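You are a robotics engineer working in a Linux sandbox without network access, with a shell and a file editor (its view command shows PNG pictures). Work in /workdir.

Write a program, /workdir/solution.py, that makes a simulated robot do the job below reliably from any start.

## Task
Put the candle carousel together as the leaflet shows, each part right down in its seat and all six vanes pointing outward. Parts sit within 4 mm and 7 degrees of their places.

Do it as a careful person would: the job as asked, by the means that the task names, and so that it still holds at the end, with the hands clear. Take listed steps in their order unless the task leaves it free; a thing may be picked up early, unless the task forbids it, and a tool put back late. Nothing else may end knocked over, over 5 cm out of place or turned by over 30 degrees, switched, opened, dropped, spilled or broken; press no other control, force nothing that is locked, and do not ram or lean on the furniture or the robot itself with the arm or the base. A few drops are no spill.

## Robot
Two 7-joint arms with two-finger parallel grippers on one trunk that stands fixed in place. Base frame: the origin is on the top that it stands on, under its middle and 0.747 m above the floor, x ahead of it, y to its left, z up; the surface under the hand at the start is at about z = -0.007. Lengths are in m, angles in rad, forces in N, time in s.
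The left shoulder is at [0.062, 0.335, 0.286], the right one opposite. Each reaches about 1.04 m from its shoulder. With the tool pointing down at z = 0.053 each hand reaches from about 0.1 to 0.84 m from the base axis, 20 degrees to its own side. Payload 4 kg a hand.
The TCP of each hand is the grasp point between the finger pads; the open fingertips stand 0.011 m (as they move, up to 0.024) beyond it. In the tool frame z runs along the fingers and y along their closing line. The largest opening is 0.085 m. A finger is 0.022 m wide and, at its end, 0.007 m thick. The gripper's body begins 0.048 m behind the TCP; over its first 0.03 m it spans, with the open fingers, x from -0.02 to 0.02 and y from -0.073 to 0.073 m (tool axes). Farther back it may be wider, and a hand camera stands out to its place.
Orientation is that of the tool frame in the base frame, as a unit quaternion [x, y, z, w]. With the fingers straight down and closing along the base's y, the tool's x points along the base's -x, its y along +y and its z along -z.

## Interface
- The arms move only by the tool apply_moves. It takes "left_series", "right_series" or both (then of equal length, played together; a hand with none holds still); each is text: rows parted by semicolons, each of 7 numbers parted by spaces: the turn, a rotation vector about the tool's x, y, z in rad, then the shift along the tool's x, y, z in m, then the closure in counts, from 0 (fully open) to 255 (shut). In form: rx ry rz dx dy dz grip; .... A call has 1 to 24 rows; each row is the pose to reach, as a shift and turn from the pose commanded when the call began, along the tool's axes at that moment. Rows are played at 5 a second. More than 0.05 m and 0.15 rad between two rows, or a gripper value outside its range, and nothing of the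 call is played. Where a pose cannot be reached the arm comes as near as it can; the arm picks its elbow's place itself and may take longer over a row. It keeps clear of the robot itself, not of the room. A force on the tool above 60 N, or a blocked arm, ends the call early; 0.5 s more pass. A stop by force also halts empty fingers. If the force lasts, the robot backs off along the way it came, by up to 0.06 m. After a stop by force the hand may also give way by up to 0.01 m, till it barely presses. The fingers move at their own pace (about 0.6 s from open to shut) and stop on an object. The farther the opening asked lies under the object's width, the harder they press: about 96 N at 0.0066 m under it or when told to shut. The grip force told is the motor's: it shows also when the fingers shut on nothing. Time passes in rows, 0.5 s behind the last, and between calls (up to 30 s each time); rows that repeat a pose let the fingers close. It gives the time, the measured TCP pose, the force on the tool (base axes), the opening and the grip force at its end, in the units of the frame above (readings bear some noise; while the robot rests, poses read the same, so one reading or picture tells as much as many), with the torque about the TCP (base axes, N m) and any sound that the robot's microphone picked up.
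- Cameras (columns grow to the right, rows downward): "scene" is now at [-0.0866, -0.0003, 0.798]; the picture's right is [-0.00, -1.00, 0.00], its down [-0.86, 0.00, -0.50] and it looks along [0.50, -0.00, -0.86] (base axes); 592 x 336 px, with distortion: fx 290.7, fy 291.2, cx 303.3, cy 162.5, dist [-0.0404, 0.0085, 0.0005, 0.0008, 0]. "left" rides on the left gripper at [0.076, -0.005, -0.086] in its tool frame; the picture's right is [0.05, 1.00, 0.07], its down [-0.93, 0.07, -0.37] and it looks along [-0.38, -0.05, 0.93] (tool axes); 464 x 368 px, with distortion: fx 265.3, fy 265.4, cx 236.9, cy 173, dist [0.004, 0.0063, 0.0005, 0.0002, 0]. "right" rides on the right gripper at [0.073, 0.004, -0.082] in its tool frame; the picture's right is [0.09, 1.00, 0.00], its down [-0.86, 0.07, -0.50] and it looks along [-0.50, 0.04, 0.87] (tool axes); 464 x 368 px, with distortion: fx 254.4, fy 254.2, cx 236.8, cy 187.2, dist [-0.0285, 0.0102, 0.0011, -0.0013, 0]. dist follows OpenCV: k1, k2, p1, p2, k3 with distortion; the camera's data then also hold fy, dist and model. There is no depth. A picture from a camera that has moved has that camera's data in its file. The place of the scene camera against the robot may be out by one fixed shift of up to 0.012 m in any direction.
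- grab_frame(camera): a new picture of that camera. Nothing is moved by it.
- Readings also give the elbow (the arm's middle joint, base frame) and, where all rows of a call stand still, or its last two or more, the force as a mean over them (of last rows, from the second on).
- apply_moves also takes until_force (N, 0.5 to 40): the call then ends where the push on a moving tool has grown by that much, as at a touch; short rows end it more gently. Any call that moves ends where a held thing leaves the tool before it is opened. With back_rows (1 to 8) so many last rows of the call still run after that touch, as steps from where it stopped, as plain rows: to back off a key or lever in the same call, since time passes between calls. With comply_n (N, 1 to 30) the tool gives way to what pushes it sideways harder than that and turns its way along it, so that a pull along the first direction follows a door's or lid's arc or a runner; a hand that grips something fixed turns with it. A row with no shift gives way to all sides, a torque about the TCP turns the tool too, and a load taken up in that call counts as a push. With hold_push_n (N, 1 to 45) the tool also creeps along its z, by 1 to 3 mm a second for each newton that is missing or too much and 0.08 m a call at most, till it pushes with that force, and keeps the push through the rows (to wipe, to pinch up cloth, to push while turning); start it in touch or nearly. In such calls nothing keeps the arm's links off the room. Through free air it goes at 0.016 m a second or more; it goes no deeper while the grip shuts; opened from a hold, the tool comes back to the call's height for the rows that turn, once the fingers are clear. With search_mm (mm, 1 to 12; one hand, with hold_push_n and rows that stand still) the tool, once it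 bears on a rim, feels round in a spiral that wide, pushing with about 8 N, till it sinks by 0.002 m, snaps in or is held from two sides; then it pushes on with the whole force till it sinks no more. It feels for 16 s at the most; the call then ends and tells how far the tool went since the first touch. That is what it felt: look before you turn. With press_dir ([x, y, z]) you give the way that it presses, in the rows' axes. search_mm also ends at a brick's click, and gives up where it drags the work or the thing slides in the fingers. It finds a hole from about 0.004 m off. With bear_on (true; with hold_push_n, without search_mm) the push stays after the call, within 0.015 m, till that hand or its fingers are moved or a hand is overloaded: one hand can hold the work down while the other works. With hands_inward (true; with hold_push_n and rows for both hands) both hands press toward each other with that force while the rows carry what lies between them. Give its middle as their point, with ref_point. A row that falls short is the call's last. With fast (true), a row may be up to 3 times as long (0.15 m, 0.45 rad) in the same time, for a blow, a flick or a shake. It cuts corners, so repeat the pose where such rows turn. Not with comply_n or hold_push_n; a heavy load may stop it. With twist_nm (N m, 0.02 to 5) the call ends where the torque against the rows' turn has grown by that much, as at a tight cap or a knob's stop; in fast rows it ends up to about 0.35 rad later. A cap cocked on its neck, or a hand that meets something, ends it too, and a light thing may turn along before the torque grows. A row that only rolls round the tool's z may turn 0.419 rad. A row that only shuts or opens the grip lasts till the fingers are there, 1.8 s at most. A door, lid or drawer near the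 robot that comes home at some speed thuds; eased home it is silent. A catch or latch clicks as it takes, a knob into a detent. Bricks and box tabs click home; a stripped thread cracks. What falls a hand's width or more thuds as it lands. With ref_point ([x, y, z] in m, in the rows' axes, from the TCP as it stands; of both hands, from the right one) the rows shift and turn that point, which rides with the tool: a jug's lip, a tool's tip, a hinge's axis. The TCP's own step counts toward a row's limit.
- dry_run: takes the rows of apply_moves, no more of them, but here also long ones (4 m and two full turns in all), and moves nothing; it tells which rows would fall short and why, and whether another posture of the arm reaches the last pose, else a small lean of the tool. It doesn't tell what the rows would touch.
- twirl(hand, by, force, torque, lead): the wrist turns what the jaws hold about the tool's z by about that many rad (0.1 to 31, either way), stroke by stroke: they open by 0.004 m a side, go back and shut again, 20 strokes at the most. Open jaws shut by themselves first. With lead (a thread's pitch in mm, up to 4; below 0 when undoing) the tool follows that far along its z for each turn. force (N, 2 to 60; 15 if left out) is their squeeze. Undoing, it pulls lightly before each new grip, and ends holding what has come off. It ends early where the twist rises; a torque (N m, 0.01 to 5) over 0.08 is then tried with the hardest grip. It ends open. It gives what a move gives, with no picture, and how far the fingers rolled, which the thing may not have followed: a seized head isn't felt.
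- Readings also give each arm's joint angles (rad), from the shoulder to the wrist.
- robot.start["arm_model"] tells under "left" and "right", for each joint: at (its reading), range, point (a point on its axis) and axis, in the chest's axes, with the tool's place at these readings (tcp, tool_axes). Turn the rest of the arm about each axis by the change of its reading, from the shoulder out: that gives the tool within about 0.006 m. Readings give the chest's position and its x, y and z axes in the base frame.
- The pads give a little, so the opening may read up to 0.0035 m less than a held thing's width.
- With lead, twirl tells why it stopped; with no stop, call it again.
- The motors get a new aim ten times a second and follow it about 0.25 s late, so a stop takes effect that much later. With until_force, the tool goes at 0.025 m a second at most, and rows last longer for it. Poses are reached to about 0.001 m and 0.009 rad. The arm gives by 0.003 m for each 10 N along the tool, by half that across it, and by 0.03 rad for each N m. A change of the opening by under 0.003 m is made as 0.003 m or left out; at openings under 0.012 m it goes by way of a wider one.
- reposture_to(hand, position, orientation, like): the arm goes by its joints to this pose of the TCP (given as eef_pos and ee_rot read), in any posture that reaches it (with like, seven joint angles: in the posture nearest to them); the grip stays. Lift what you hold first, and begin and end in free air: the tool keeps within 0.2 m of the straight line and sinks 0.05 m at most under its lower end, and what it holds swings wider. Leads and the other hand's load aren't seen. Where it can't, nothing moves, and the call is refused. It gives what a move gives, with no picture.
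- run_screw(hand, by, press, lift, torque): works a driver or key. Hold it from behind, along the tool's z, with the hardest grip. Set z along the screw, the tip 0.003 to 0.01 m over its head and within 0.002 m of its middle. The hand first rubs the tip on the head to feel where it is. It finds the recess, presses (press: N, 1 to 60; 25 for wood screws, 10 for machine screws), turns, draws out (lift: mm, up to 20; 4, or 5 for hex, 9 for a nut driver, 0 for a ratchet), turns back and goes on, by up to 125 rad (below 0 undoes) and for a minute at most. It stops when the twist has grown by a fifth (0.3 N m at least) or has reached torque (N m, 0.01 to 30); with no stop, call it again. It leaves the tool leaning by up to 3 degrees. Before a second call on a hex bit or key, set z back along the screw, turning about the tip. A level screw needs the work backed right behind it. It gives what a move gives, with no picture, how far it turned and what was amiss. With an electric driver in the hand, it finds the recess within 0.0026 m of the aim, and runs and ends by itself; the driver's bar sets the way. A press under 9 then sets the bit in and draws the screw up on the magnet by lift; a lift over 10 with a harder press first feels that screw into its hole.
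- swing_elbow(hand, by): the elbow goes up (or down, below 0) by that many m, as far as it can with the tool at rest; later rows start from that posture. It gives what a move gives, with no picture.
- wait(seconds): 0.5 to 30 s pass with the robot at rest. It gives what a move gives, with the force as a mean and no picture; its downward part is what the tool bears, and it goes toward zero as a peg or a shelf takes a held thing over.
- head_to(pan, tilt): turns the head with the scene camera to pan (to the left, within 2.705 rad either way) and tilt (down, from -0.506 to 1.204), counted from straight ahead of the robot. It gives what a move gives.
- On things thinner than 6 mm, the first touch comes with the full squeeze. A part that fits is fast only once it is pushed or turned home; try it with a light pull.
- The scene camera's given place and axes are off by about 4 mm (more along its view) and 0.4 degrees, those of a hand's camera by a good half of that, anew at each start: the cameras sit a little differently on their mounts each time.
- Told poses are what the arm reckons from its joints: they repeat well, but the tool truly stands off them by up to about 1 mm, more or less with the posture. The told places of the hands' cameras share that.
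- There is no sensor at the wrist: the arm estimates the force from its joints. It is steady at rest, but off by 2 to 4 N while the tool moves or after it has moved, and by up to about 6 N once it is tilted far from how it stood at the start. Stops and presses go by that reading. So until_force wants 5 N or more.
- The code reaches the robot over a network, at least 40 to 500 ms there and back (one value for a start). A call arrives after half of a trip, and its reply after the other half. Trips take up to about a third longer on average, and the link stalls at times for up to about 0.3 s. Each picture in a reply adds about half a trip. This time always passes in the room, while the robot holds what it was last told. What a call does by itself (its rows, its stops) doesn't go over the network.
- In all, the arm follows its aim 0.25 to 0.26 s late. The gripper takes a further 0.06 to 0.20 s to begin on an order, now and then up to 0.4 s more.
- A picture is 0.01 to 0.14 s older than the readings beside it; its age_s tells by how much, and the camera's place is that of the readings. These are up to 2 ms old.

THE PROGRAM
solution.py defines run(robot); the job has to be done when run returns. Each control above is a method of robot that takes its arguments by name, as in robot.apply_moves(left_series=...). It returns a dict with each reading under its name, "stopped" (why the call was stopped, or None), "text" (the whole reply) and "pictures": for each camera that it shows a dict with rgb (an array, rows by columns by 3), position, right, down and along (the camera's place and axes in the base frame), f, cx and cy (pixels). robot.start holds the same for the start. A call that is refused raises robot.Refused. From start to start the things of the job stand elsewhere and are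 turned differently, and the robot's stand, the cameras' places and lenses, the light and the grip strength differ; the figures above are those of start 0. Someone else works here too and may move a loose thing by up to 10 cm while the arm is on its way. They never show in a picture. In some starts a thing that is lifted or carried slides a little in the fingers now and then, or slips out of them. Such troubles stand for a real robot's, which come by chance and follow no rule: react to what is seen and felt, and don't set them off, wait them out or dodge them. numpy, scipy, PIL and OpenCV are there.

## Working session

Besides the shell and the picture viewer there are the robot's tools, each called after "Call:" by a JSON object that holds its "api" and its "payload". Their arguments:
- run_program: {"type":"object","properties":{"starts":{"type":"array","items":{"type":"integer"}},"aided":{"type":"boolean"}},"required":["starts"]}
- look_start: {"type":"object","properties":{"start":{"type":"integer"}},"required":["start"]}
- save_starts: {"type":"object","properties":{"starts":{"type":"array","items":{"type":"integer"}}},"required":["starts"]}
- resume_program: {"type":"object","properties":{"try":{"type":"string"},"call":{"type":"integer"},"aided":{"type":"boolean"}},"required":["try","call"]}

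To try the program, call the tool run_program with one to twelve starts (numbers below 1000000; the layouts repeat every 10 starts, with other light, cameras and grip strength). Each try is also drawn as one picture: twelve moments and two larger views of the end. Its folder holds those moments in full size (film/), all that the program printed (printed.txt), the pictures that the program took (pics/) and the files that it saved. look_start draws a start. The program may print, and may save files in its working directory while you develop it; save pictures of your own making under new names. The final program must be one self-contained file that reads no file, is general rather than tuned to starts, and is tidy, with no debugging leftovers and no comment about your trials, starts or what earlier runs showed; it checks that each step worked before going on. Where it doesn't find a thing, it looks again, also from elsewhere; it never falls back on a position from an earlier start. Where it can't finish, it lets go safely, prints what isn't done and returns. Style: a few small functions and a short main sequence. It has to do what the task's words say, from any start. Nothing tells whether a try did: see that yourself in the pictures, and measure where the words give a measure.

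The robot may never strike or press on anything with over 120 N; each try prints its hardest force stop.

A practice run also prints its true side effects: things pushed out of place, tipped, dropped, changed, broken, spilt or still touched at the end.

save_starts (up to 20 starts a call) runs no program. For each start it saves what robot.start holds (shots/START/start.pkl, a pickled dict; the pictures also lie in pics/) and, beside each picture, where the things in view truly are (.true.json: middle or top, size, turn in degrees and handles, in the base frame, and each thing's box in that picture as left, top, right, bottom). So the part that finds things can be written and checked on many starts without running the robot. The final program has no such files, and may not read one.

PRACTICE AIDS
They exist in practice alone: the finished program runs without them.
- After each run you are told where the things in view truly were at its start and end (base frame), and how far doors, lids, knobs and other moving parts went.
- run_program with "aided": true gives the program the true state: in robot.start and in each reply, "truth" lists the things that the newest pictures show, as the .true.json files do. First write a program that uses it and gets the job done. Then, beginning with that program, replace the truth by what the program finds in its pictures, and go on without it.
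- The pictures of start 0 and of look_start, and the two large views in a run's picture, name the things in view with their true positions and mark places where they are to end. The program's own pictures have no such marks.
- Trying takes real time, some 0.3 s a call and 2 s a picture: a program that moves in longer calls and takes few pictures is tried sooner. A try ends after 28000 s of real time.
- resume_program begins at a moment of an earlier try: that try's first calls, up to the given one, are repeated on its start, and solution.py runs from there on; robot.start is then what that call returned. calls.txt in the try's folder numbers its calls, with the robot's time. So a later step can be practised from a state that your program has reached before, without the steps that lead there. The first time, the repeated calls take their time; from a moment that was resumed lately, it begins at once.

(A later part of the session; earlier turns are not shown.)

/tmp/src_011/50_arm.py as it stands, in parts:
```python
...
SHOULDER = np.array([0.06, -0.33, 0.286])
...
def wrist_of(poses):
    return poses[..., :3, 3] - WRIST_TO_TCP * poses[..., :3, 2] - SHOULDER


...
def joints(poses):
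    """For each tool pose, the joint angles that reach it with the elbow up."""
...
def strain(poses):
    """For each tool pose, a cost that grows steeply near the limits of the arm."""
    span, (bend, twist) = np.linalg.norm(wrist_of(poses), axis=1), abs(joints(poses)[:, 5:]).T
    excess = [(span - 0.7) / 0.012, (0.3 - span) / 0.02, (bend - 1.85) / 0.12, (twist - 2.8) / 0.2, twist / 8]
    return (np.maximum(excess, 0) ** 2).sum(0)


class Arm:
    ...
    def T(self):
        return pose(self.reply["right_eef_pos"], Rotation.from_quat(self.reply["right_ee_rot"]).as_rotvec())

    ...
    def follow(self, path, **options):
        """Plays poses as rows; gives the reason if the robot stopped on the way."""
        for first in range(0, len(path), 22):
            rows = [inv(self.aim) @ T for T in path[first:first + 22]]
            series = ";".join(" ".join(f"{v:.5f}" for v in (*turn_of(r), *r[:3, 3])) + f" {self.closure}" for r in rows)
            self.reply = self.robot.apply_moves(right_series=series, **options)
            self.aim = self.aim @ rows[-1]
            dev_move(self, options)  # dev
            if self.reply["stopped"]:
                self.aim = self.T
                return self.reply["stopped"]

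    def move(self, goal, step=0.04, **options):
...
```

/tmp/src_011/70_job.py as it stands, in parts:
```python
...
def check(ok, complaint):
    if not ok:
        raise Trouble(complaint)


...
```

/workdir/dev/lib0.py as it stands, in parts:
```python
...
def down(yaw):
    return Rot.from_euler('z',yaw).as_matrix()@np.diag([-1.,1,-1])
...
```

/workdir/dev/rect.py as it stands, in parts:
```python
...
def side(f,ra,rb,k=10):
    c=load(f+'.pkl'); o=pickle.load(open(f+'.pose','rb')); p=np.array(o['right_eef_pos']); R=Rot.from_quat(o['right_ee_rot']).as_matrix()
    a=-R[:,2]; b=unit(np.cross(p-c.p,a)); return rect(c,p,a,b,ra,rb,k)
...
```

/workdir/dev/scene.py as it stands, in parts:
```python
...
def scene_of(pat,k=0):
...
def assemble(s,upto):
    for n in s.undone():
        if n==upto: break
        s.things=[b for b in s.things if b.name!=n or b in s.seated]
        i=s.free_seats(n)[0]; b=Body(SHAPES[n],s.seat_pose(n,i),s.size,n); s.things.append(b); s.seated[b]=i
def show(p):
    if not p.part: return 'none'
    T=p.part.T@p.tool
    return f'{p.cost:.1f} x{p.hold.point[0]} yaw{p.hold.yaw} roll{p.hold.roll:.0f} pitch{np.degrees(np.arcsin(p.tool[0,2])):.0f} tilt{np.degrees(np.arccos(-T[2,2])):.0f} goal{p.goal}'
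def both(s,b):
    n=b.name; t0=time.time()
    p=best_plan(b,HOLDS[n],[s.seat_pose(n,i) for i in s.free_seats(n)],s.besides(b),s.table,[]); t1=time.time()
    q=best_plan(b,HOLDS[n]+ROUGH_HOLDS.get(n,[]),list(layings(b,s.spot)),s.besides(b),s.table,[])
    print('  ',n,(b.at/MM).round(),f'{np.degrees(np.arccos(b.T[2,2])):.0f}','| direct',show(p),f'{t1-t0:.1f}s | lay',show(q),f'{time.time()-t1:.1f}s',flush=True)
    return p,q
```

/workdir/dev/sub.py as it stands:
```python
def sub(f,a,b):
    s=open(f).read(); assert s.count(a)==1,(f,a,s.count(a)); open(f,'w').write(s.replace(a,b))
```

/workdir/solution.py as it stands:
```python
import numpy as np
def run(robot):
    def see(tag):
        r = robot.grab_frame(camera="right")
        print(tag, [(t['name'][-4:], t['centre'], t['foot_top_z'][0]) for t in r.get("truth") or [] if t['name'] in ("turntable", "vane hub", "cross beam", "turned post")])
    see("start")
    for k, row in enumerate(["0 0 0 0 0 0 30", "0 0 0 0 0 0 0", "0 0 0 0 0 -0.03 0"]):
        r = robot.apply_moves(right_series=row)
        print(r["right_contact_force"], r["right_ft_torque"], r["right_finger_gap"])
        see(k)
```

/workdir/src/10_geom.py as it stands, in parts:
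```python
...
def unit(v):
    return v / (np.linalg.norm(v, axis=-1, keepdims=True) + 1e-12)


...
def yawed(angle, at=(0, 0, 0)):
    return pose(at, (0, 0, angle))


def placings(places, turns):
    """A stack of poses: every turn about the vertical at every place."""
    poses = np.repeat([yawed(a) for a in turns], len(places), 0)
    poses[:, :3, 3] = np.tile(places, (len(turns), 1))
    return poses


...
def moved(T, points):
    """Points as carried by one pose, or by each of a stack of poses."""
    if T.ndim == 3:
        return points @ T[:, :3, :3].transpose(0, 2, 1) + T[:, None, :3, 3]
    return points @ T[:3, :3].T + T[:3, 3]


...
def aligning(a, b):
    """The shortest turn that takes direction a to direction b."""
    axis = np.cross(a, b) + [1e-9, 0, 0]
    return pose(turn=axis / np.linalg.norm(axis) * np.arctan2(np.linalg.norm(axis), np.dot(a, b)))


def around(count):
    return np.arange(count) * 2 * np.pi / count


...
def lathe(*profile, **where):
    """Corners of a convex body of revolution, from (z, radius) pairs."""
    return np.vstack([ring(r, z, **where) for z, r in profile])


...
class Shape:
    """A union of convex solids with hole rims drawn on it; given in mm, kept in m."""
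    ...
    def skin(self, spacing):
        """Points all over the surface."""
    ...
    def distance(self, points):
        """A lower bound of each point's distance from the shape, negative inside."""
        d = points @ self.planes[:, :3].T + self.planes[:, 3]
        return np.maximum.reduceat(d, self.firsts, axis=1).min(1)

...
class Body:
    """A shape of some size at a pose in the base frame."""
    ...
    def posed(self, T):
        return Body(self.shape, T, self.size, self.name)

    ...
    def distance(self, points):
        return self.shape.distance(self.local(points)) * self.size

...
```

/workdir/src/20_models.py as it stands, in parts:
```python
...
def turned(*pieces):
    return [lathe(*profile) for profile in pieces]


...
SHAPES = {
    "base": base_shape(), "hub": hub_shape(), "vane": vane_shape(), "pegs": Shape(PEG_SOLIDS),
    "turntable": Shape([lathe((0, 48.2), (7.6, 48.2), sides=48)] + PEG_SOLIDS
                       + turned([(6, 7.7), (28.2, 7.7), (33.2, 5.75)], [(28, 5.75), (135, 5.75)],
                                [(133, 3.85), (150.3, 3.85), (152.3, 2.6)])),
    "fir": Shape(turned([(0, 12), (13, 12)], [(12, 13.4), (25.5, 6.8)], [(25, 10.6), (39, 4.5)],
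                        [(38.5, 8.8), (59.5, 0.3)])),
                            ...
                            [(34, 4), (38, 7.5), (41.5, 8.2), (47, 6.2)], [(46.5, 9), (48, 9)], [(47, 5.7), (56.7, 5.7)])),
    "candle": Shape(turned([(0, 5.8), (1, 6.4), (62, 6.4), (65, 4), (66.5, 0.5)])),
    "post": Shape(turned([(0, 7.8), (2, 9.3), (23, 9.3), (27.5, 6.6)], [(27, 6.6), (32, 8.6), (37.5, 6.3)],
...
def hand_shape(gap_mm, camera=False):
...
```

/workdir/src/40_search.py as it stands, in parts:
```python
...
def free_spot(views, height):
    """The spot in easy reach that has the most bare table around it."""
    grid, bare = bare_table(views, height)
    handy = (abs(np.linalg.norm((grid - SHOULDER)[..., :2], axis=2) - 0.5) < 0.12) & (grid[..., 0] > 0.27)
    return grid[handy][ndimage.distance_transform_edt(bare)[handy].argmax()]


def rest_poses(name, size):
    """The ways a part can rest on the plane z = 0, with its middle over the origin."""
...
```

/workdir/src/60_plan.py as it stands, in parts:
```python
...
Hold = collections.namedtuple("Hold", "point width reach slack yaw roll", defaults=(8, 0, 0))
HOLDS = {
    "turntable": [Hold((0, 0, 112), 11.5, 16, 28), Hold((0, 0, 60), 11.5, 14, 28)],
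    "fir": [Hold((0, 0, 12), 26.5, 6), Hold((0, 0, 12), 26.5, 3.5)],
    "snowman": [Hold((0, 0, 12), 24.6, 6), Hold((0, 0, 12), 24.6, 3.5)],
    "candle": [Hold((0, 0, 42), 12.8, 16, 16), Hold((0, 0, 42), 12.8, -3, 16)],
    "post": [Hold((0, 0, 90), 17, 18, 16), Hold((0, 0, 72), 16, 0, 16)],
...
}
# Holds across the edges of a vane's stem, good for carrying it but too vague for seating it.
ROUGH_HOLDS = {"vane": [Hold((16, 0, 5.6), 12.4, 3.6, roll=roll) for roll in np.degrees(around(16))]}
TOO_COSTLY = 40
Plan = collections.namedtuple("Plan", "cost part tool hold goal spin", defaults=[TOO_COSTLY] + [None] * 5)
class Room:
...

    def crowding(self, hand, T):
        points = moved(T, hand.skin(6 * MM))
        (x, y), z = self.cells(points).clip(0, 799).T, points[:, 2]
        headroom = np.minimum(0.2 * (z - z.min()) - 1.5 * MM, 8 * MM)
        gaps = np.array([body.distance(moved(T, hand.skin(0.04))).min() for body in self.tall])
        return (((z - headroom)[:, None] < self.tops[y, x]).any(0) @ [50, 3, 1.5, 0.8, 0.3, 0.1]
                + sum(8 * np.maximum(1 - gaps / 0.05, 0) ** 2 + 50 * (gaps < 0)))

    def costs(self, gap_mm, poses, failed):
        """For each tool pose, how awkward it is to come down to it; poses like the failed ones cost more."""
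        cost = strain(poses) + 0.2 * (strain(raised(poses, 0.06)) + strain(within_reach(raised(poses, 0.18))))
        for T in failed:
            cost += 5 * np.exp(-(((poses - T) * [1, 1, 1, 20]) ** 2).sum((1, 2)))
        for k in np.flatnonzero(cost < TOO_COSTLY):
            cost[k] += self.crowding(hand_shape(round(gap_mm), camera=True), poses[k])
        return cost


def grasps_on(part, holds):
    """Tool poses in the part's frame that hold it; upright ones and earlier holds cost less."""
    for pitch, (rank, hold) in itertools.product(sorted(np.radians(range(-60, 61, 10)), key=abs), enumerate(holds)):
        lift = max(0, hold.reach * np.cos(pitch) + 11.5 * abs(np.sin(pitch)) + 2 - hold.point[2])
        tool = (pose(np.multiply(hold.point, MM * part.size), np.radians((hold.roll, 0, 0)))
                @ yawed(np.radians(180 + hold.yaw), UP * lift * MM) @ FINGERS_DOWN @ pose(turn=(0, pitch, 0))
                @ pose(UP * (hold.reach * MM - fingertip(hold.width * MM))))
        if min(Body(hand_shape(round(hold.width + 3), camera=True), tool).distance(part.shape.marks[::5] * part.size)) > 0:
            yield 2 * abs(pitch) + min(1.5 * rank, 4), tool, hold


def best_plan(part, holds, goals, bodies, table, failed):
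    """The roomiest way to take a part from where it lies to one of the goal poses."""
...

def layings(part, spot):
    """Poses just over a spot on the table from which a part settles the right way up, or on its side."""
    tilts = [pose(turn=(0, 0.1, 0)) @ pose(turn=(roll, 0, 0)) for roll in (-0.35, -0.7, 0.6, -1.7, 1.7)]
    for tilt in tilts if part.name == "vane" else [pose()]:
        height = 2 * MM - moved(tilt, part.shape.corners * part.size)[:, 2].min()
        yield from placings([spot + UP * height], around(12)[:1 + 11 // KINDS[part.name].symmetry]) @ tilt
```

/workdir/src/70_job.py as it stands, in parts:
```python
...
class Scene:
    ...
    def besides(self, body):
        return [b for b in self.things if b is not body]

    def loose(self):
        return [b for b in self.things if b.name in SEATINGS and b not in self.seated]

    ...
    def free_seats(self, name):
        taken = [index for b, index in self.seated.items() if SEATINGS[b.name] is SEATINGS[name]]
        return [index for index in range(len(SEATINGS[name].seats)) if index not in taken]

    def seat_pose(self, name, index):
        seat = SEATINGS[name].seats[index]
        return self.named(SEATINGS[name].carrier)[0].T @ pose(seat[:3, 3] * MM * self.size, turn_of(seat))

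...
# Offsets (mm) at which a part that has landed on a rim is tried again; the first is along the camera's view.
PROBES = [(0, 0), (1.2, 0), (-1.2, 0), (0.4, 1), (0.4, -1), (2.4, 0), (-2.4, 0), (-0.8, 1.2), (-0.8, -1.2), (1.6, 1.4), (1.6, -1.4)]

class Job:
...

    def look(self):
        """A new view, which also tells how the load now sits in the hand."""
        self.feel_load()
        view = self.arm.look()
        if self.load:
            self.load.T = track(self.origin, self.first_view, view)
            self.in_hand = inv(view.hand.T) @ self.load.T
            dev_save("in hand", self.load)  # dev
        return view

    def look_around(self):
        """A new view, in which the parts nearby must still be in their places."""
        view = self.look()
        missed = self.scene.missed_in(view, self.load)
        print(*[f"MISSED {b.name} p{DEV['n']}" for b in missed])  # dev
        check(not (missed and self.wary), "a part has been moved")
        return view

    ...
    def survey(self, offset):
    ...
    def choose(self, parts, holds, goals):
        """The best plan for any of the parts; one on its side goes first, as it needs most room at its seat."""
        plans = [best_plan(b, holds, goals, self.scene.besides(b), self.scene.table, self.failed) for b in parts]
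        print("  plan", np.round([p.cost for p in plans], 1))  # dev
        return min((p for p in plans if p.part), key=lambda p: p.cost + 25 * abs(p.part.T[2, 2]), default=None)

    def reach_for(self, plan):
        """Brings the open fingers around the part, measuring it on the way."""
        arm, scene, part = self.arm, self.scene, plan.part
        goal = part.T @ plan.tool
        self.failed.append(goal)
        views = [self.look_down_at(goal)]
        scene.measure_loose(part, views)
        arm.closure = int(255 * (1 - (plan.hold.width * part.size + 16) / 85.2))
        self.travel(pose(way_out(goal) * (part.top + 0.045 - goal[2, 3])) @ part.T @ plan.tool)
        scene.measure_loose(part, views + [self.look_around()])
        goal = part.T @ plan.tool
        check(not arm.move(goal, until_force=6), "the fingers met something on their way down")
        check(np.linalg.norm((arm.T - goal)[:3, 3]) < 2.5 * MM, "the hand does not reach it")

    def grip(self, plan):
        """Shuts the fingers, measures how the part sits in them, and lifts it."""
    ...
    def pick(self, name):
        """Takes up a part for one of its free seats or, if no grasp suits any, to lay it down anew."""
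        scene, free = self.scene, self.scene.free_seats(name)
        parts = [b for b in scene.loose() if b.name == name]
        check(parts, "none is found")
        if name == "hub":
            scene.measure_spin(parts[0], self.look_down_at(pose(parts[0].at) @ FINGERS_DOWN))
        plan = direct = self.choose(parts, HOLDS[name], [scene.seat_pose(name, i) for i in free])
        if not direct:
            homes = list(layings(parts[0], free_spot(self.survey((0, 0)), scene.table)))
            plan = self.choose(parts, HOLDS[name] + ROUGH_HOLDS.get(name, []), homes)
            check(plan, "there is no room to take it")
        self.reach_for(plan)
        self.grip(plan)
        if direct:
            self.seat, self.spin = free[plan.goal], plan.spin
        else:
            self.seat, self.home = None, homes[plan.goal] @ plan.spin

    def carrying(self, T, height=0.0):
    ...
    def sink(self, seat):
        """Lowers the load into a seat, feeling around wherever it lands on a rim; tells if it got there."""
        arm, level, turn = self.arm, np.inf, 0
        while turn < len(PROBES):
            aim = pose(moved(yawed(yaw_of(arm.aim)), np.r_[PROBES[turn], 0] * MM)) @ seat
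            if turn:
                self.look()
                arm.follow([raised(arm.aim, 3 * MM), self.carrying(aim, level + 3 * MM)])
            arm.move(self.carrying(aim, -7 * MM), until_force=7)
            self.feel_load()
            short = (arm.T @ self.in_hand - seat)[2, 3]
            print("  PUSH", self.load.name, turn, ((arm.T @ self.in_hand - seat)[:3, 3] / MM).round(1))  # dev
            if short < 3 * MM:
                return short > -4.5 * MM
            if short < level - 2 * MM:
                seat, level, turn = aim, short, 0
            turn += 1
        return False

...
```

```bash
cd /workdir && export OMP_NUM_THREADS=1 OPENBLAS_NUM_THREADS=1 && python - <<'E'
exec(open('dev/sub.py').read())
f='src/50_arm.py'
sub(f,'''    return (np.maximum(excess, 0) ** 2).sum(0)
''','''    return (np.maximum(excess, 0) ** 2).sum(0) + 200 * ((span > 0.732) | (span < 0.25) | (bend > 2.03))


def forearm_points(poses):
    """For each tool pose, points on the lower half of the forearm."""
    bearing, shoulder, _, elbow = joints(poses).T[:4]
    turns = Rotation.from_euler("ZY", np.c_[bearing, shoulder + elbow]).as_matrix()
    points = lathe(*[(z, 50) for z in range(-160, 41, 20)], sides=12) * MM
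    return points @ turns.transpose(0, 2, 1) + (wrist_of(poses) + SHOULDER)[:, None]
''')
sub(f,'''            if self.reply["stopped"]:
                self.aim = self.T
                return self.reply["stopped"]
''','''            if self.reply["stopped"] or not self.is_at(self.aim, 5 * MM):
                self.aim = self.T
                return self.reply["stopped"]
''')
sub(f,'''    def look(self):
''','''    def is_at(self, goal, near):
        return abs((goal - self.T) * [0.1, 0.1, 0.1, 1]).max() < near

    def look(self):
''')
f='src/60_plan.py'
sub(f,'''# Holds across the edges of a vane's stem, good for carrying it but too vague for seating it.
ROUGH_HOLDS = {"vane": [Hold((16, 0, 5.6), 12.4, 3.6, roll=roll) for roll in np.degrees(around(16))]}
''','''# Holds on a vane's peg and across the edges of its stem, good for carrying it but not for seating it.
ROUGH_HOLDS = {"vane": [Hold((0, 0, -7), 7.7, 5, yaw=yaw, roll=180) for yaw in (90, -90)]
               + [Hold((16, 0, 5.6), 12.4, 3.6, roll=roll) for roll in np.degrees(around(16))]}
# What may point down when a vane is let go, so that it settles the right way up or at least on its side.
LAYINGS = {"vane": [(0.1, 0.35, -0.93), (0.05, 0.65, -0.76), (-0.1, 1, 0), (0, 1, 0.15), (0.1, 1, 0.3)]}
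''')
sub(f,'+ 2 - hold.point[2])','+ 2 - abs(hold.point[2]))')
sub(f,'''    def crowding(self, hand, T):
        points = moved(T, hand.skin(6 * MM))
''','''    def crowding(self, hand, T, forearm):
        points, few = (np.vstack([moved(T, hand.skin(spacing)), forearm]) for spacing in (6 * MM, 0.04))
''')
sub(f,'body.distance(moved(T, hand.skin(0.04))).min()','body.distance(few).min()')
sub(f,'''        for k in np.flatnonzero(cost < TOO_COSTLY):
            cost[k] += self.crowding(hand_shape(round(gap_mm), camera=True), poses[k])
''','''        hand, forearms = hand_shape(round(gap_mm), camera=True), forearm_points(poses)
        for k in np.flatnonzero(cost < TOO_COSTLY):
            cost[k] += self.crowding(hand, poses[k], forearms[k])
''')
s=open(f).read(); s=s[:s.index('def layings')]+'''def layings(part, spot, downs):
    """Poses of a part just over a spot on the table, with one of its directions pointing down."""
    tilts = [aligning(unit(np.array(down)), -UP) for down in downs]
    heights = [2 * MM - moved(tilt, part.shape.corners * part.size)[:, 2].min() for tilt in tilts]
    return np.vstack([placings([spot + UP * height], around(12)) @ tilt for tilt, height in zip(tilts, heights)])
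'''
open(f,'w').write(s)
f='src/70_job.py'
sub(f,'''        plan = direct = self.choose(parts, HOLDS[name], [scene.seat_pose(name, i) for i in free])
        if not direct:
            homes = list(layings(parts[0], free_spot(self.survey((0, 0)), scene.table)))
            plan = self.choose(parts, HOLDS[name] + ROUGH_HOLDS.get(name, []), homes)
            check(plan, "there is no room to take it")
        self.reach_for(plan)
        self.grip(plan)
        if direct:
            self.seat, self.spin = free[plan.goal], plan.spin
        else:
            self.seat, self.home = None, homes[plan.goal] @ plan.spin
''','''        plan = self.choose(parts, HOLDS[name], [scene.seat_pose(name, i) for i in free])
        if not plan:
            return self.pick_to_lay_down(parts)
        self.reach_for(plan)
        self.grip(plan)
        self.seat, self.spin = free[plan.goal], plan.spin

    def pick_to_lay_down(self, parts):
        """Takes up a part to lay it on a better face in a free spot or, failing that, just to bring it there."""
        part, spot = parts[0], free_spot(self.survey((0, 0)), self.scene.table)
        holds = HOLDS[part.name] + ROUGH_HOLDS.get(part.name, [])
        homes = layings(part, spot, LAYINGS.get(part.name, [-UP]))
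        plan = self.choose(parts, holds, homes)
        if not plan:
            others, table = self.scene.besides(part), self.scene.table
            homes = [T for T in layings(part, spot, [-part.T[2, :3]])
                     if best_plan(part.posed(T), holds, homes, others, table, []).cost < 25]
            plan = homes and self.choose([part], holds, homes)
        check(plan, "there is no room to take it")
        self.reach_for(plan)
        self.grip(plan)
        self.seat, self.home = None, homes[plan.goal] @ plan.spin
''')
sub(f,'''check(np.linalg.norm((arm.T - goal)[:3, 3]) < 2.5 * MM,''','check(arm.is_at(goal, 2.5 * MM),')
sub(f,'''                self.look()
                arm.follow''','''                arm.follow''')
sub(f,'''PROBES = [(0, 0), (1.2, 0), (-1.2, 0), (0.4, 1), (0.4, -1), (2.4, 0), (-2.4, 0), (-0.8, 1.2), (-0.8, -1.2), (1.6, 1.4), (1.6, -1.4)]''','''PROBES = [(0, 0), (1.2, 0), (-1.2, 0), (2.4, 0), (0.4, 1), (0.4, -1), (-2.4, 0),
          (-0.8, 1.2), (-0.8, -1.2), (1.8, 1.3), (1.8, -1.3), (3.6, 0)]''')
f='src/20_models.py'
s=open(f).read(); a=s.index('    "fir": Shape'); b=s.index('    "candle": Shape')
s=s[:a]+'''    "fir": Shape(turned([(0, 12.4), (13.1, 12.4)], [(12.1, 13.8), (25.8, 7)], [(25.3, 10.9), (39.4, 4.6)],
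                        [(38.9, 9.1), (60.1, 0.3)])),
    "snowman": Shape(turned([(0, 12.7), (12.6, 12.7)],
                            [(12.1, 4.1), (15.7, 8.9), (20.7, 11.7), (26.8, 11.7), (31.8, 8.9), (35.4, 4.1)],
                            [(34.3, 4.1), (38.4, 7.7), (41.9, 8.4), (47.5, 6.4)],
                            [(47, 9.3), (48.5, 9.3)], [(47.5, 5.9), (57.3, 5.9)])),
'''+s[b:]
s=s.replace('lathe((0, 48.2), (7.6, 48.2)','lathe((0, 48.1), (7.6, 48.1)')
open(f,'w').write(s)
s=open('dev/scene.py').read()
s=s[:s.index('def both')]+'''def both(s,b):
    n=b.name; t0=time.time(); H=HOLDS[n]+ROUGH_HOLDS.get(n,[]); o=s.besides(b)
    p=best_plan(b,HOLDS[n],[s.seat_pose(n,i) for i in s.free_seats(n)],o,s.table,[]); t1=time.time(); L=layings(b,s.spot,LAYINGS.get(n,[-UP]))
    q=best_plan(b,H,L,o,s.table,[]); x=''
    if not q.part and not p.part:
        A=layings(b,s.spot,[-b.T[2,:3]]); c=np.array([best_plan(b.posed(T),H,L,o,s.table,[]).cost for T in A]); x=f'{c.round()}'
        if (c<25).any(): x+=show(best_plan(b,H,A[c<25],o,s.table,[]))
    print('  ',n,(b.at/MM).round(),f'{np.degrees(np.arccos(b.T[2,2])):.0f}','| direct',show(p),'| lay',show(q),x,f'{time.time()-t0:.0f}s',flush=True)
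    return p,q
'''
open('dev/scene.py','w').write(s)
E
rm /tmp/scene_*; cat > /tmp/a.py <<'E'
exec(open('dev/scene.py').read())
for st in sys.argv[1:]:
    s=scene_of('011_start'+st); assemble(s,'vane'); print(st,s.spot)
    for b in s.loose():
        if b.T[2,2]<.99: both(s,b)
if '54' in sys.argv:
    s=scene_of('011_start54'); assemble(s,'vane'); s.things=[b for b in s.things if b.name!='vane']
    for i in range(5): b=Body(SHAPES['vane'],s.seat_pose('vane',i),s.size,'vane'); s.things.append(b); s.seated[b]=i
    R=list(rest_poses('vane',s.size))
    for k in (2,3):
      for at,yaw in (((.79,-.233),-32),((.6,.0),90),((.3,-.15),200)): both(s,Body(SHAPES['vane'],yawed(np.radians(yaw),(*at,s.table))@R[k],s.size,'vane'))
E
(python /tmp/a.py 54 > /tmp/o1 2>&1 &  python /tmp/a.py 52 55 56 58 > /tmp/o2 2>&1; wait); cat /tmp/o1 /tmp/o2
```

```text
54 [ 0.27  0.15 -0.01]
   vane [ 866. -190.    9.] 27 | direct none | lay 5.8 x16 yaw0 roll45 pitch0 tilt23 goal9  2s
   vane [ 750. -223.    7.] 155 | direct none | lay none [15. 16. 15. 15. 15. 15. 18. 15. 14. 15. 15. 15.]21.0 x0 yaw-90 roll180 pitch0 tilt16 goal10 7s
   vane [613. -39.   7.] 155 | direct none | lay none [15. 16. 15. 15. 15. 15. 18. 15. 14. 15. 15. 15.]20.7 x0 yaw90 roll180 pitch-0 tilt7 goal5 7s
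   vane [ 332. -125.    7.] 155 | direct none | lay none [15. 16. 15. 15. 15. 15. 18. 15. 14. 15. 15. 15.]none 7s
   vane [ 751. -221.   -3.] 86 | direct none | lay 3.8 x24 yaw0 roll90 pitch0 tilt10 goal15  1s
   vane [610. -40.  -3.] 86 | direct none | lay 3.9 x24 yaw0 roll90 pitch0 tilt10 goal15  1s
   vane [ 334. -127.   -3.] 86 | direct none | lay 15.9 x24 yaw180 roll90 pitch-20 tilt11 goal14  1s
52 [ 0.56 -0.15 -0.01]
   vane [ 694. -385.   11.] 27 | direct 2.2 x13 yaw0 roll0 pitch-10 tilt33 goal1 | lay 2.7 x13 yaw0 roll0 pitch-10 tilt33 goal7  2s
55 [ 0.27  0.07 -0.01]
   vane [ 722. -205.    8.] 27 | direct 1.3 x13 yaw0 roll0 pitch30 tilt29 goal3 | lay 1.8 x13 yaw0 roll0 pitch30 tilt29 goal6  1s
   vane [ 483. -433.    9.] 27 | direct 3.6 x13 yaw0 roll0 pitch0 tilt27 goal2 | lay 4.2 x13 yaw0 roll0 pitch0 tilt27 goal7  1s
56 [ 0.27  0.06 -0.01]
   vane [ 498. -426.   -4.] 86 | direct 8.8 x24 yaw0 roll90 pitch-30 tilt21 goal3 | lay 5.5 x24 yaw0 roll90 pitch0 tilt10 goal15  1s
58 [ 0.27  0.1  -0.01]
   vane [ 805. -224.    7.] 27 | direct 1.9 x13 yaw0 roll0 pitch50 tilt44 goal3 | lay 2.4 x13 yaw0 roll0 pitch50 tilt44 goal6  1s
```

```bash
cd /workdir && export OMP_NUM_THREADS=1 OPENBLAS_NUM_THREADS=1 && cat > /tmp/a.py <<'E'
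exec(open('dev/scene.py').read())
s=scene_of('011_start54'); assemble(s,'vane'); s.things=[b for b in s.things if b.name!='vane']
R=list(rest_poses('vane',s.size))
for yaw in range(0,360,60):
    b=Body(SHAPES['vane'],yawed(np.radians(yaw),s.spot)@R[2],s.size,'vane'); p,q=both(s,b)
    if q.part:
        L=layings(b,s.spot,LAYINGS['vane']); T=L[q.goal]@q.tool; print(np.degrees(np.arccos(-T[2,2])),np.degrees(np.arccos(q.tool[2,2])),(L[q.goal][:3,3]-s.spot)/MM, joints(np.array([b.T@q.tool,T])))
E
python /tmp/a.py
```

```text
   vane [231. 137.   7.] 155 | direct none | lay 14.8 x0 yaw-90 roll180 pitch0 tilt25 goal57  2s
73.37904871605902 0.0 [ 0.    0.   33.69] [[ 1.34  1.06 -0.    1.12  0.18  1.37  0.54]
 [ 1.78  1.27 -0.    1.47  1.17  1.42 -2.86]]
   vane [262. 110.   7.] 155 | direct none | lay 14.8 x0 yaw-90 roll180 pitch0 tilt25 goal57  1s
73.37904871605902 0.0 [ 0.    0.   33.69] [[ 1.44  0.84 -0.    1.7   0.62  0.8   1.07]
 [ 1.78  1.27 -0.    1.47  1.17  1.42 -2.86]]
   vane [301. 122.   7.] 155 | direct none | lay 14.9 x0 yaw-90 roll180 pitch0 tilt25 goal57  1s
73.37904871605902 0.0 [ 0.    0.   33.69] [[ 1.22  0.71  0.    2.08 -1.36 -0.21 -2.06]
 [ 1.78  1.27 -0.    1.47  1.17  1.42 -2.86]]
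   vane [309. 163.   7.] 155 | direct none | lay 14.9 x0 yaw-90 roll180 pitch0 tilt25 goal57  1s
73.37904871605902 0.0 [ 0.    0.   33.69] [[ 0.9   0.78  0.    1.86 -1.05  0.38 -1.13]
 [ 1.78  1.27 -0.    1.47  1.17  1.42 -2.86]]
   vane [278. 190.   7.] 155 | direct none | lay 14.2 x0 yaw-90 roll180 pitch0 tilt45 goal36  1s
61.469234381552575 19.999999999999993 [ 0.    0.   24.18] [[ 0.8   1.21  0.    1.01 -0.67  1.43 -0.66]
 [ 0.71  1.11 -0.    2.36  0.76 -1.3   0.25]]
   vane [239. 178.   7.] 155 | direct none | lay 14.8 x0 yaw-90 roll180 pitch0 tilt25 goal57  1s
73.37904871605902 0.0 [ 0.    0.   33.69] [[ 1.12  1.17  0.    0.87 -0.17  1.51 -0.18]
 [ 1.78  1.27 -0.    1.47  1.17  1.42 -2.86]]
```

```bash
cd /workdir && cat build.py && wc -l src/*.py && cat src/70_job.py
```

```text
import glob,sys
s="\n\n".join(open(f).read() for f in sorted(glob.glob('src/*.py')))
if len(sys.argv)>1: s="".join(l for l in s.splitlines(True) if not l.rstrip().endswith('# dev'))
else: s+=open('dev/tail.py').read()
open('solution.py','w').write(s); compile(s,'solution.py','exec'); print(s.count('\n'),'lines')
  195 src/10_geom.py
  102 src/20_models.py
  166 src/30_vision.py
  123 src/40_search.py
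  119 src/50_arm.py
   91 src/60_plan.py
  374 src/70_job.py
 1170 total
# ---------------------------------------------------------------- what is where

STANDING, FREE = (3, 3, 0.7, 0, 0, 4), (3, 3, 1, 2, 2, 4)

# In the leaflet's order: what carries each part, its seats there (mm), and how far it slides down into them.
Seating = collections.namedtuple("Seating", "carrier seats stroke")
ON_PEGS = Seating("turntable", [pose((x, y, 7.6)) for x, y in PEGS], 9.6)
SEATINGS = {
    "turntable": Seating("base", [pose((0, 0, 20.2))], 20.8),
    "fir": ON_PEGS, "snowman": ON_PEGS,
    "candle": Seating("base", [pose((x, y, 19.2)) for x, y in CUPS], 12.2),
    "post": Seating("base", [pose((x, y, 17.5)) for x, y in SOCKETS], 13.5),
    "beam": Seating("base", [pose((0, 0, 130))], 42.5),
    "hub": Seating("beam", [yawed(a, (0, 0, 23.5)) for a in around(24)[:4]], 19),
    "vane": Seating("hub", [yawed(a) @ pose((19.18, 0, 24.8)) for a in around(6)], 15.5),
}


class Scene:
    """The model of the table: all things on it, and which seat each seated part has."""

    def __init__(self):
        self.things, self.seated, self.size, self.table = fixtures(), {}, 1.0, -0.007

    def named(self, name):
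        return [b for b in self.things if b.name == name]

    def besides(self, body):
        return [b for b in self.things if b is not body]

    def loose(self):
        return [b for b in self.things if b.name in SEATINGS and b not in self.seated]

    def undone(self):
        done = collections.Counter(b.name for b in self.seated)
        return [name for name in SEATINGS for _ in range(KINDS[name].count - done[name])]

    def free_seats(self, name):
        taken = [index for b, index in self.seated.items() if SEATINGS[b.name] is SEATINGS[name]]
        return [index for index in range(len(SEATINGS[name].seats)) if index not in taken]

    def seat_pose(self, name, index):
        seat = SEATINGS[name].seats[index]
        return self.named(SEATINGS[name].carrier)[0].T @ pose(seat[:3, 3] * MM * self.size, turn_of(seat))

    def shift(self, body, T):
        """Moves the model of a body, with all that is seated on it."""
        for part in self.seated:
            if SEATINGS[part.name].carrier == body.name:
                self.shift(part, T @ inv(body.T) @ part.T)
        body.T = T

    def measure(self, body, views, least=0.25):
        """Corrects the pose of the base or of a seated part; tells whether it is there."""
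        others, plain = self.besides(body), body.posed(body.T)
        jumped = nudged(plain, min(views, key=lambda v: np.linalg.norm(v.eye - body.at)), others)
        play = (2, 2, 0.5, 1, 1, 3) if body.name in ("hub", "vane") else STANDING
        supports = [fit(b, views, play, others, reaches=(4, 3, 3, 2, 2, 2)) - doubt for b, doubt in ((plain, 0), (jumped, 0.08))]
        dev_fit("seated" if least < 0.25 else "carrier", (plain, jumped)[np.argmax(supports)], body.T, views[-1], max(supports), supports[0])  # dev
        if max(supports) > least:
            self.shift(body, (plain, jumped)[np.argmax(supports)].T)
        return max(supports) > least

    def measure_spin(self, body, view):
        """Finds how the turntable or the hub is turned."""
        shape, count = (SHAPES["pegs"], 60) if body.name == "turntable" else (body.shape, 20)
        trials = [Body(shape, body.T @ yawed(np.radians(3 * (k - count / 2))), self.size) for k in range(count)]
        self.shift(body, max(trials, key=lambda b: fit(
            b, [view], (0, 0, 0, 0, 0, 2), self.besides(body) + [body.posed(b.T)], reaches=(2, 2))).T)

    def resemblance(self, body, view):
        return likeness(body, [tint(view, KINDS[body.name].colour, self.besides(body))])

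    def measure_loose(self, part, views):
        before = part.T
        support = fit(part, views, FREE if part.name == "vane" else STANDING, self.things)
        like = self.resemblance(part, views[-1])
        dev_fit("approach", part, before, views[-1], support, like)  # dev
        check(like > 0.05 and like + support > 0.5, f"the {part.name} is not where it was seen")
        if KINDS[part.name].symmetry == 36:
            part.T = part.T @ yawed(yaw_of(inv(part.T) @ before))

    def missed_in(self, view, held):
        """The loose parts that the view should show and does not."""
        near = [b for b in self.loose() if b is not held and np.linalg.norm((b.at - view.hand.at)[:2]) < 0.2]
        clear = [b for b in near if view.shows(b.world(b.shape.cloud(-1, 0)), self.besides(b)).mean() > 0.7]
        return [b for b in clear if self.resemblance(b, view) < 0.05 and fit(b.posed(b.T), [view], STANDING) < 0.25]


# ---------------------------------------------------------------- the job

SURVEY = [(0.45, -0.42), (0.68, -0.4), (0.68, -0.17), (0.48, -0.18), (0.42, 0.06), (0.24, 0.14), (0.22, -0.1)]
RETRIES = [(0, 0), (0, 0), (-0.05, 0.05), (0, -0.06), (0, 0), (-0.06, -0.03), (0, 0.06), (0, 0)]

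# Offsets (mm) at which a part that has landed on a rim is tried again; the first is along the camera's view.
PROBES = [(0, 0), (1.2, 0), (-1.2, 0), (2.4, 0), (0.4, 1), (0.4, -1), (-2.4, 0),
          (-0.8, 1.2), (-0.8, -1.2), (1.8, 1.3), (1.8, -1.3), (3.6, 0)]


class Job:
    """Takes the parts to their seats. `load` is the part in the hand, `in_hand` its pose in the tool frame."""

    def __init__(self, robot):
        self.arm, self.scene = Arm(robot), Scene()
        self.load, self.failed, self.wary = None, [], True

    def above_all(self, T):
        """The pose raised until the hand and its load pass over every part."""
        top = max([self.scene.table + 0.16] + [b.top for b in self.scene.seated])
        points = hand_shape(0, camera=True).corners
        if self.load:
            points = np.vstack([points, moved(self.in_hand, self.load.shape.corners * self.load.size)])
        return within_reach(raised(T, max(0, top + 0.035 - moved(T, points)[:, 2].min())))

    def travel(self, goal):
        arm = self.arm
        legs = ((arm.move, self.above_all(arm.aim), 0.01), (arm.swing, self.above_all(goal), 0.01),
                (functools.partial(arm.move, step=0.012), goal, 1e-4))
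        for go, T, near in legs:
            if abs((T - arm.aim) * [0.1, 0.1, 0.1, 1]).max() > near:
                stopped = go(T)
                self.feel_load()
                check(not stopped, "the hand met something on its way")

    def feel_load(self):
        if self.load and self.arm.gap < 0.6 * self.hold.width * MM:
            self.load = None
            raise Trouble("it slipped out of the fingers")

    def look(self):
        """A new view, which also tells how the load now sits in the hand."""
        self.feel_load()
        view = self.arm.look()
        if self.load:
            self.load.T = track(self.origin, self.first_view, view)
            self.in_hand = inv(view.hand.T) @ self.load.T
            dev_save("in hand", self.load)  # dev
        return view

    def look_around(self):
        """A new view, in which the parts nearby must still be in their places."""
        view = self.look()
        missed = self.scene.missed_in(view, self.load)
        print(*[f"MISSED {b.name} p{DEV['n']}" for b in missed])  # dev
        check(not (missed and self.wary), "a part has been moved")
        return view

    def look_down_at(self, goal):
        """A view from travelling height over the goal, with the fingers straight down."""
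        self.travel(self.above_all(pose(goal[:3, 3]) @ aligning(goal[:3, 2], -UP) @ pose(turn=turn_of(goal))))
        return self.look_around()

    def survey(self, offset):
        arm, views = self.arm, []
        arm.move(within_reach(raised(self.above_all(arm.aim), 0.06)))
        if not self.load:
            arm.jaws(0.085)
        for x, y in np.add(SURVEY, offset):
            self.travel(arm.aimed((x, y, 0.48), (x, y, 0)))
            views.append(self.look())
        return views

    def calibrate(self, base):
        """Measures the parts' size, the table's height and the camera's mount on close views of the base."""
        views, trials = [], []
        for twist, pitch, height in ((-1.4, 0.5, 0.11), (-0.1, 0.1, 0.2), (1.1, -0.15, 0.15), (2.3, 0.5, 0.11)):
            self.travel(yawed(twist, base.at + UP * height) @ FINGERS_DOWN @ pose(turn=(0, pitch, 0)))
            views.append(self.look())
        for turn in around(6)[:3]:
            trial = base.posed(base.T @ yawed(turn))
            fit(trial, views, (9, 9, 3, 0, 0, 9), reaches=range(24, 8, -2))
            for _ in range(3):
                support = fit(trial, views, (9, 9, 9, 0, 0, 5), reaches=np.repeat((10, 8, 6, 4, 3, 2), 2), calibrate=True)
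                trials.append((support, trial.posed(trial.T), self.arm.mount.copy()))
                self.arm.mount[:] = np.eye(4)
        support, base, mount = max(trials, key=lambda t: t[0])
        print("calibrated", np.round([t[0] for t in trials], 2), round(base.size, 3), base.at / MM)  # dev
        check(support > 0.45, "the base is not where it was seen")
        self.scene.size, self.scene.table, self.arm.mount[:] = base.size, base.at[2], mount
        self.scene.things.append(base)

    def take_stock(self, offset):
        """Looks over the whole table and finds the base and all that is loose."""
        scene, views = self.scene, self.survey(offset)
        spots, known = table_spots(views, scene.table), scene.named("base")
        if not known or not scene.measure(known[0], views):
            found = find("base", scene.size, spots, views, fixtures())
            check(found, "the base is not found")
            if known:
                scene.shift(known[0], min(found[0].T @ placings([(0, 0, 0)], around(2)), key=lambda T: abs(T - known[0].T).sum()))
            else:
                self.calibrate(found[0])
                spots[:, 2] = scene.table
        scene.things = [b for b in scene.things if b in scene.seated or b is self.load or b.name in ("robot", "base")]
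        for name, kind in KINDS.items():
            missing = kind.count - len(scene.named(name))
            if missing > 0:
                scene.things += find(name, 1.0 if name == "leaflet" else scene.size, spots, views, scene.things, missing)

    def choose(self, parts, holds, goals):
        """The best plan for any of the parts; one on its side goes first, as it needs most room at its seat."""
        plans = [best_plan(b, holds, goals, self.scene.besides(b), self.scene.table, self.failed) for b in parts]
        print("  plan", np.round([p.cost for p in plans], 1))  # dev
        return min((p for p in plans if p.part), key=lambda p: p.cost + 25 * abs(p.part.T[2, 2]), default=None)

    def reach_for(self, plan):
        """Brings the open fingers around the part, measuring it on the way."""
        arm, scene, part = self.arm, self.scene, plan.part
        goal = part.T @ plan.tool
        self.failed.append(goal)
        views = [self.look_down_at(goal)]
        scene.measure_loose(part, views)
        arm.closure = int(255 * (1 - (plan.hold.width * part.size + 16) / 85.2))
        self.travel(pose(way_out(goal) * (part.top + 0.045 - goal[2, 3])) @ part.T @ plan.tool)
        scene.measure_loose(part, views + [self.look_around()])
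        goal = part.T @ plan.tool
        check(not arm.move(goal, until_force=6), "the fingers met something on their way down")
        check(arm.is_at(goal, 2.5 * MM), "the hand does not reach it")

    def grip(self, plan):
        """Shuts the fingers, measures how the part sits in them, and lifts it."""
        arm, part, width = self.arm, plan.part, plan.hold.width * MM * plan.part.size
        arm.jaws(0)
        print("  gap", arm.gap, round(width, 4), plan.hold)  # dev
        if abs(arm.gap - width) > 3.5 * MM:
            arm.jaws(max(arm.gap, width) + 0.012)
            raise Trouble("the fingers did not get it")
        self.failed.pop()
        view = arm.look()
        side = view.hand.T[:3, 1]
        part.T = pose(side * (side @ (view.hand.T - part.T @ plan.tool)[:3, 3])) @ part.T
        before = part.T  # dev
        fit(part, [view], (0.7, 0.3, 0.4, 0.3, 0.3, 0.7), axes=view.hand.T @ pose(UP * 0.01), reaches=(4, 3, 2, 2))
        dev_fit("gripped", part, before, view, 0, 0, arm.T)  # dev
        self.load, self.in_hand, self.home = part, inv(view.hand.T) @ part.T, part.T
        self.origin, self.first_view, self.hold = part.posed(part.T), view, plan.hold
        arm.move(raised(arm.aim, 0.025), step=0.008)

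    def pick(self, name):
        """Takes up a part for one of its free seats or, if no grasp suits any, to lay it down anew."""
        scene, free = self.scene, self.scene.free_seats(name)
        parts = [b for b in scene.loose() if b.name == name]
        check(parts, "none is found")
        if name == "hub":
            scene.measure_spin(parts[0], self.look_down_at(pose(parts[0].at) @ FINGERS_DOWN))
        plan = self.choose(parts, HOLDS[name], [scene.seat_pose(name, i) for i in free])
        if not plan:
            return self.pick_to_lay_down(parts)
        self.reach_for(plan)
        self.grip(plan)
        self.seat, self.spin = free[plan.goal], plan.spin

    def pick_to_lay_down(self, parts):
        """Takes up a part to lay it on a better face in a free spot or, failing that, just to bring it there."""
        part, spot = parts[0], free_spot(self.survey((0, 0)), self.scene.table)
        holds = HOLDS[part.name] + ROUGH_HOLDS.get(part.name, [])
        homes = layings(part, spot, LAYINGS.get(part.name, [-UP]))
        plan = self.choose(parts, holds, homes)
        if not plan:
            others, table = self.scene.besides(part), self.scene.table
            homes = [T for T in layings(part, spot, [-part.T[2, :3]])
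                     if best_plan(part.posed(T), holds, homes, others, table, []).cost < 25]
            plan = homes and self.choose([part], holds, homes)
        check(plan, "there is no room to take it")
        self.reach_for(plan)
        self.grip(plan)
        self.seat, self.home = None, homes[plan.goal] @ plan.spin

    def carrying(self, T, height=0.0):
        """The tool pose that holds the load at some height over a pose."""
        return raised(T, height) @ inv(self.in_hand)

    def sink(self, seat):
        """Lowers the load into a seat, feeling around wherever it lands on a rim; tells if it got there."""
        arm, level, turn = self.arm, np.inf, 0
        while turn < len(PROBES):
            aim = pose(moved(yawed(yaw_of(arm.aim)), np.r_[PROBES[turn], 0] * MM)) @ seat
            if turn:
                arm.follow([raised(arm.aim, 3 * MM), self.carrying(aim, level + 3 * MM)])
            arm.move(self.carrying(aim, -7 * MM), until_force=7)
            self.feel_load()
            short = (arm.T @ self.in_hand - seat)[2, 3]
            print("  PUSH", self.load.name, turn, ((arm.T @ self.in_hand - seat)[:3, 3] / MM).round(1))  # dev
            if short < 3 * MM:
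                return short > -4.5 * MM
            if short < level - 2 * MM:
                seat, level, turn = aim, short, 0
            turn += 1
        return False

    def let_go(self):
        arm, self.load = self.arm, None
        arm.jaws(arm.gap + self.hold.slack * MM)
        arm.move(pose(way_out(arm.aim) * 0.03) @ arm.aim, step=0.01)
        arm.move(self.above_all(arm.aim))
        arm.jaws(0.085)

    def set_down(self):
        self.travel(self.carrying(self.home, 0.035))
        self.arm.move(self.carrying(self.home), until_force=7)
        self.let_go()

    def target(self):
        return self.scene.seat_pose(self.origin.name, self.seat) @ self.spin

    def line_up(self, carrier, height):
        """Measures the load and what will carry it in one view, and holds the load over its seat."""
        for _ in range(2):
            check(self.scene.measure(carrier, [self.look()]), f"the {carrier.name} is not where it was seen")
            self.arm.move(self.carrying(self.target(), height), until_force=7)

    def place(self):
        if self.seat is None:
            self.set_down()
            raise Trouble("it had to be laid down anew")
        scene, seating = self.scene, SEATINGS[self.load.name]
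        stroke = seating.stroke * MM * scene.size
        view = self.look_down_at(self.carrying(self.target()))
        check(scene.measure(scene.named("base")[0], [view]), "the base is not where it was seen")
        self.travel(self.carrying(self.target(), stroke + 0.03))
        for _ in range(2):
            self.line_up(scene.named(seating.carrier)[0], stroke + 0.006)
            if self.sink(self.target()):
                return self.let_go()
            self.arm.move(raised(self.arm.aim, stroke + 0.02), step=0.008)
        self.failed.append(self.carrying(self.target()))
        self.set_down()
        raise Trouble("it does not go down into its seat")

    def confirm(self, part):
        """Looks whether the part has stayed in its seat, if need be from other sides."""
        for twist in (yaw_of(self.arm.aim), 0, -1.3, 1.3):
            view = self.look_down_at(yawed(twist, self.arm.aim[:3, 3]) @ FINGERS_DOWN)
            if self.scene.measure(part, [view], least=0.2):
                return self.scene.measure_spin(part, view) if part.name == "turntable" else None
        del self.scene.seated[part]
        raise Trouble("it did not stay in its seat")

    def mount(self, name):
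        """Seats one part; after any trouble it looks over the table anew and tries again."""
        for attempt, offset in enumerate(RETRIES):
            print("==", name, self.arm.reply["clock"])  # dev
            try:
                self.wary = not attempt
                if attempt or not self.scene.named("base"):
                    self.take_stock(offset)
                if not self.load:
                    self.pick(name)
                part = self.load
                self.place()
                part.T, self.scene.seated[part], self.wary = self.target(), self.seat, False
                return self.confirm(part)
            except Trouble as trouble:
                print(f"{name}: {trouble}")
        raise Trouble(f"the {name} could not be seated")

    def withdraw(self):
        """Sets down what the hand still holds and takes it clear."""
        if self.load:
            with contextlib.suppress(Trouble):
                self.set_down()
        self.arm.move(within_reach(raised(self.above_all(self.arm.aim), 0.08)))
        self.arm.look()  # dev


def run(robot):
    park_left_hand(robot)
    job = Job(robot)
    try:
        for name in job.scene.undone():
            job.mount(name)
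    except Trouble as trouble:
        print(f"Stopped: {trouble}. Not in place: {', '.join(job.scene.undone())}.")
    job.withdraw()
```

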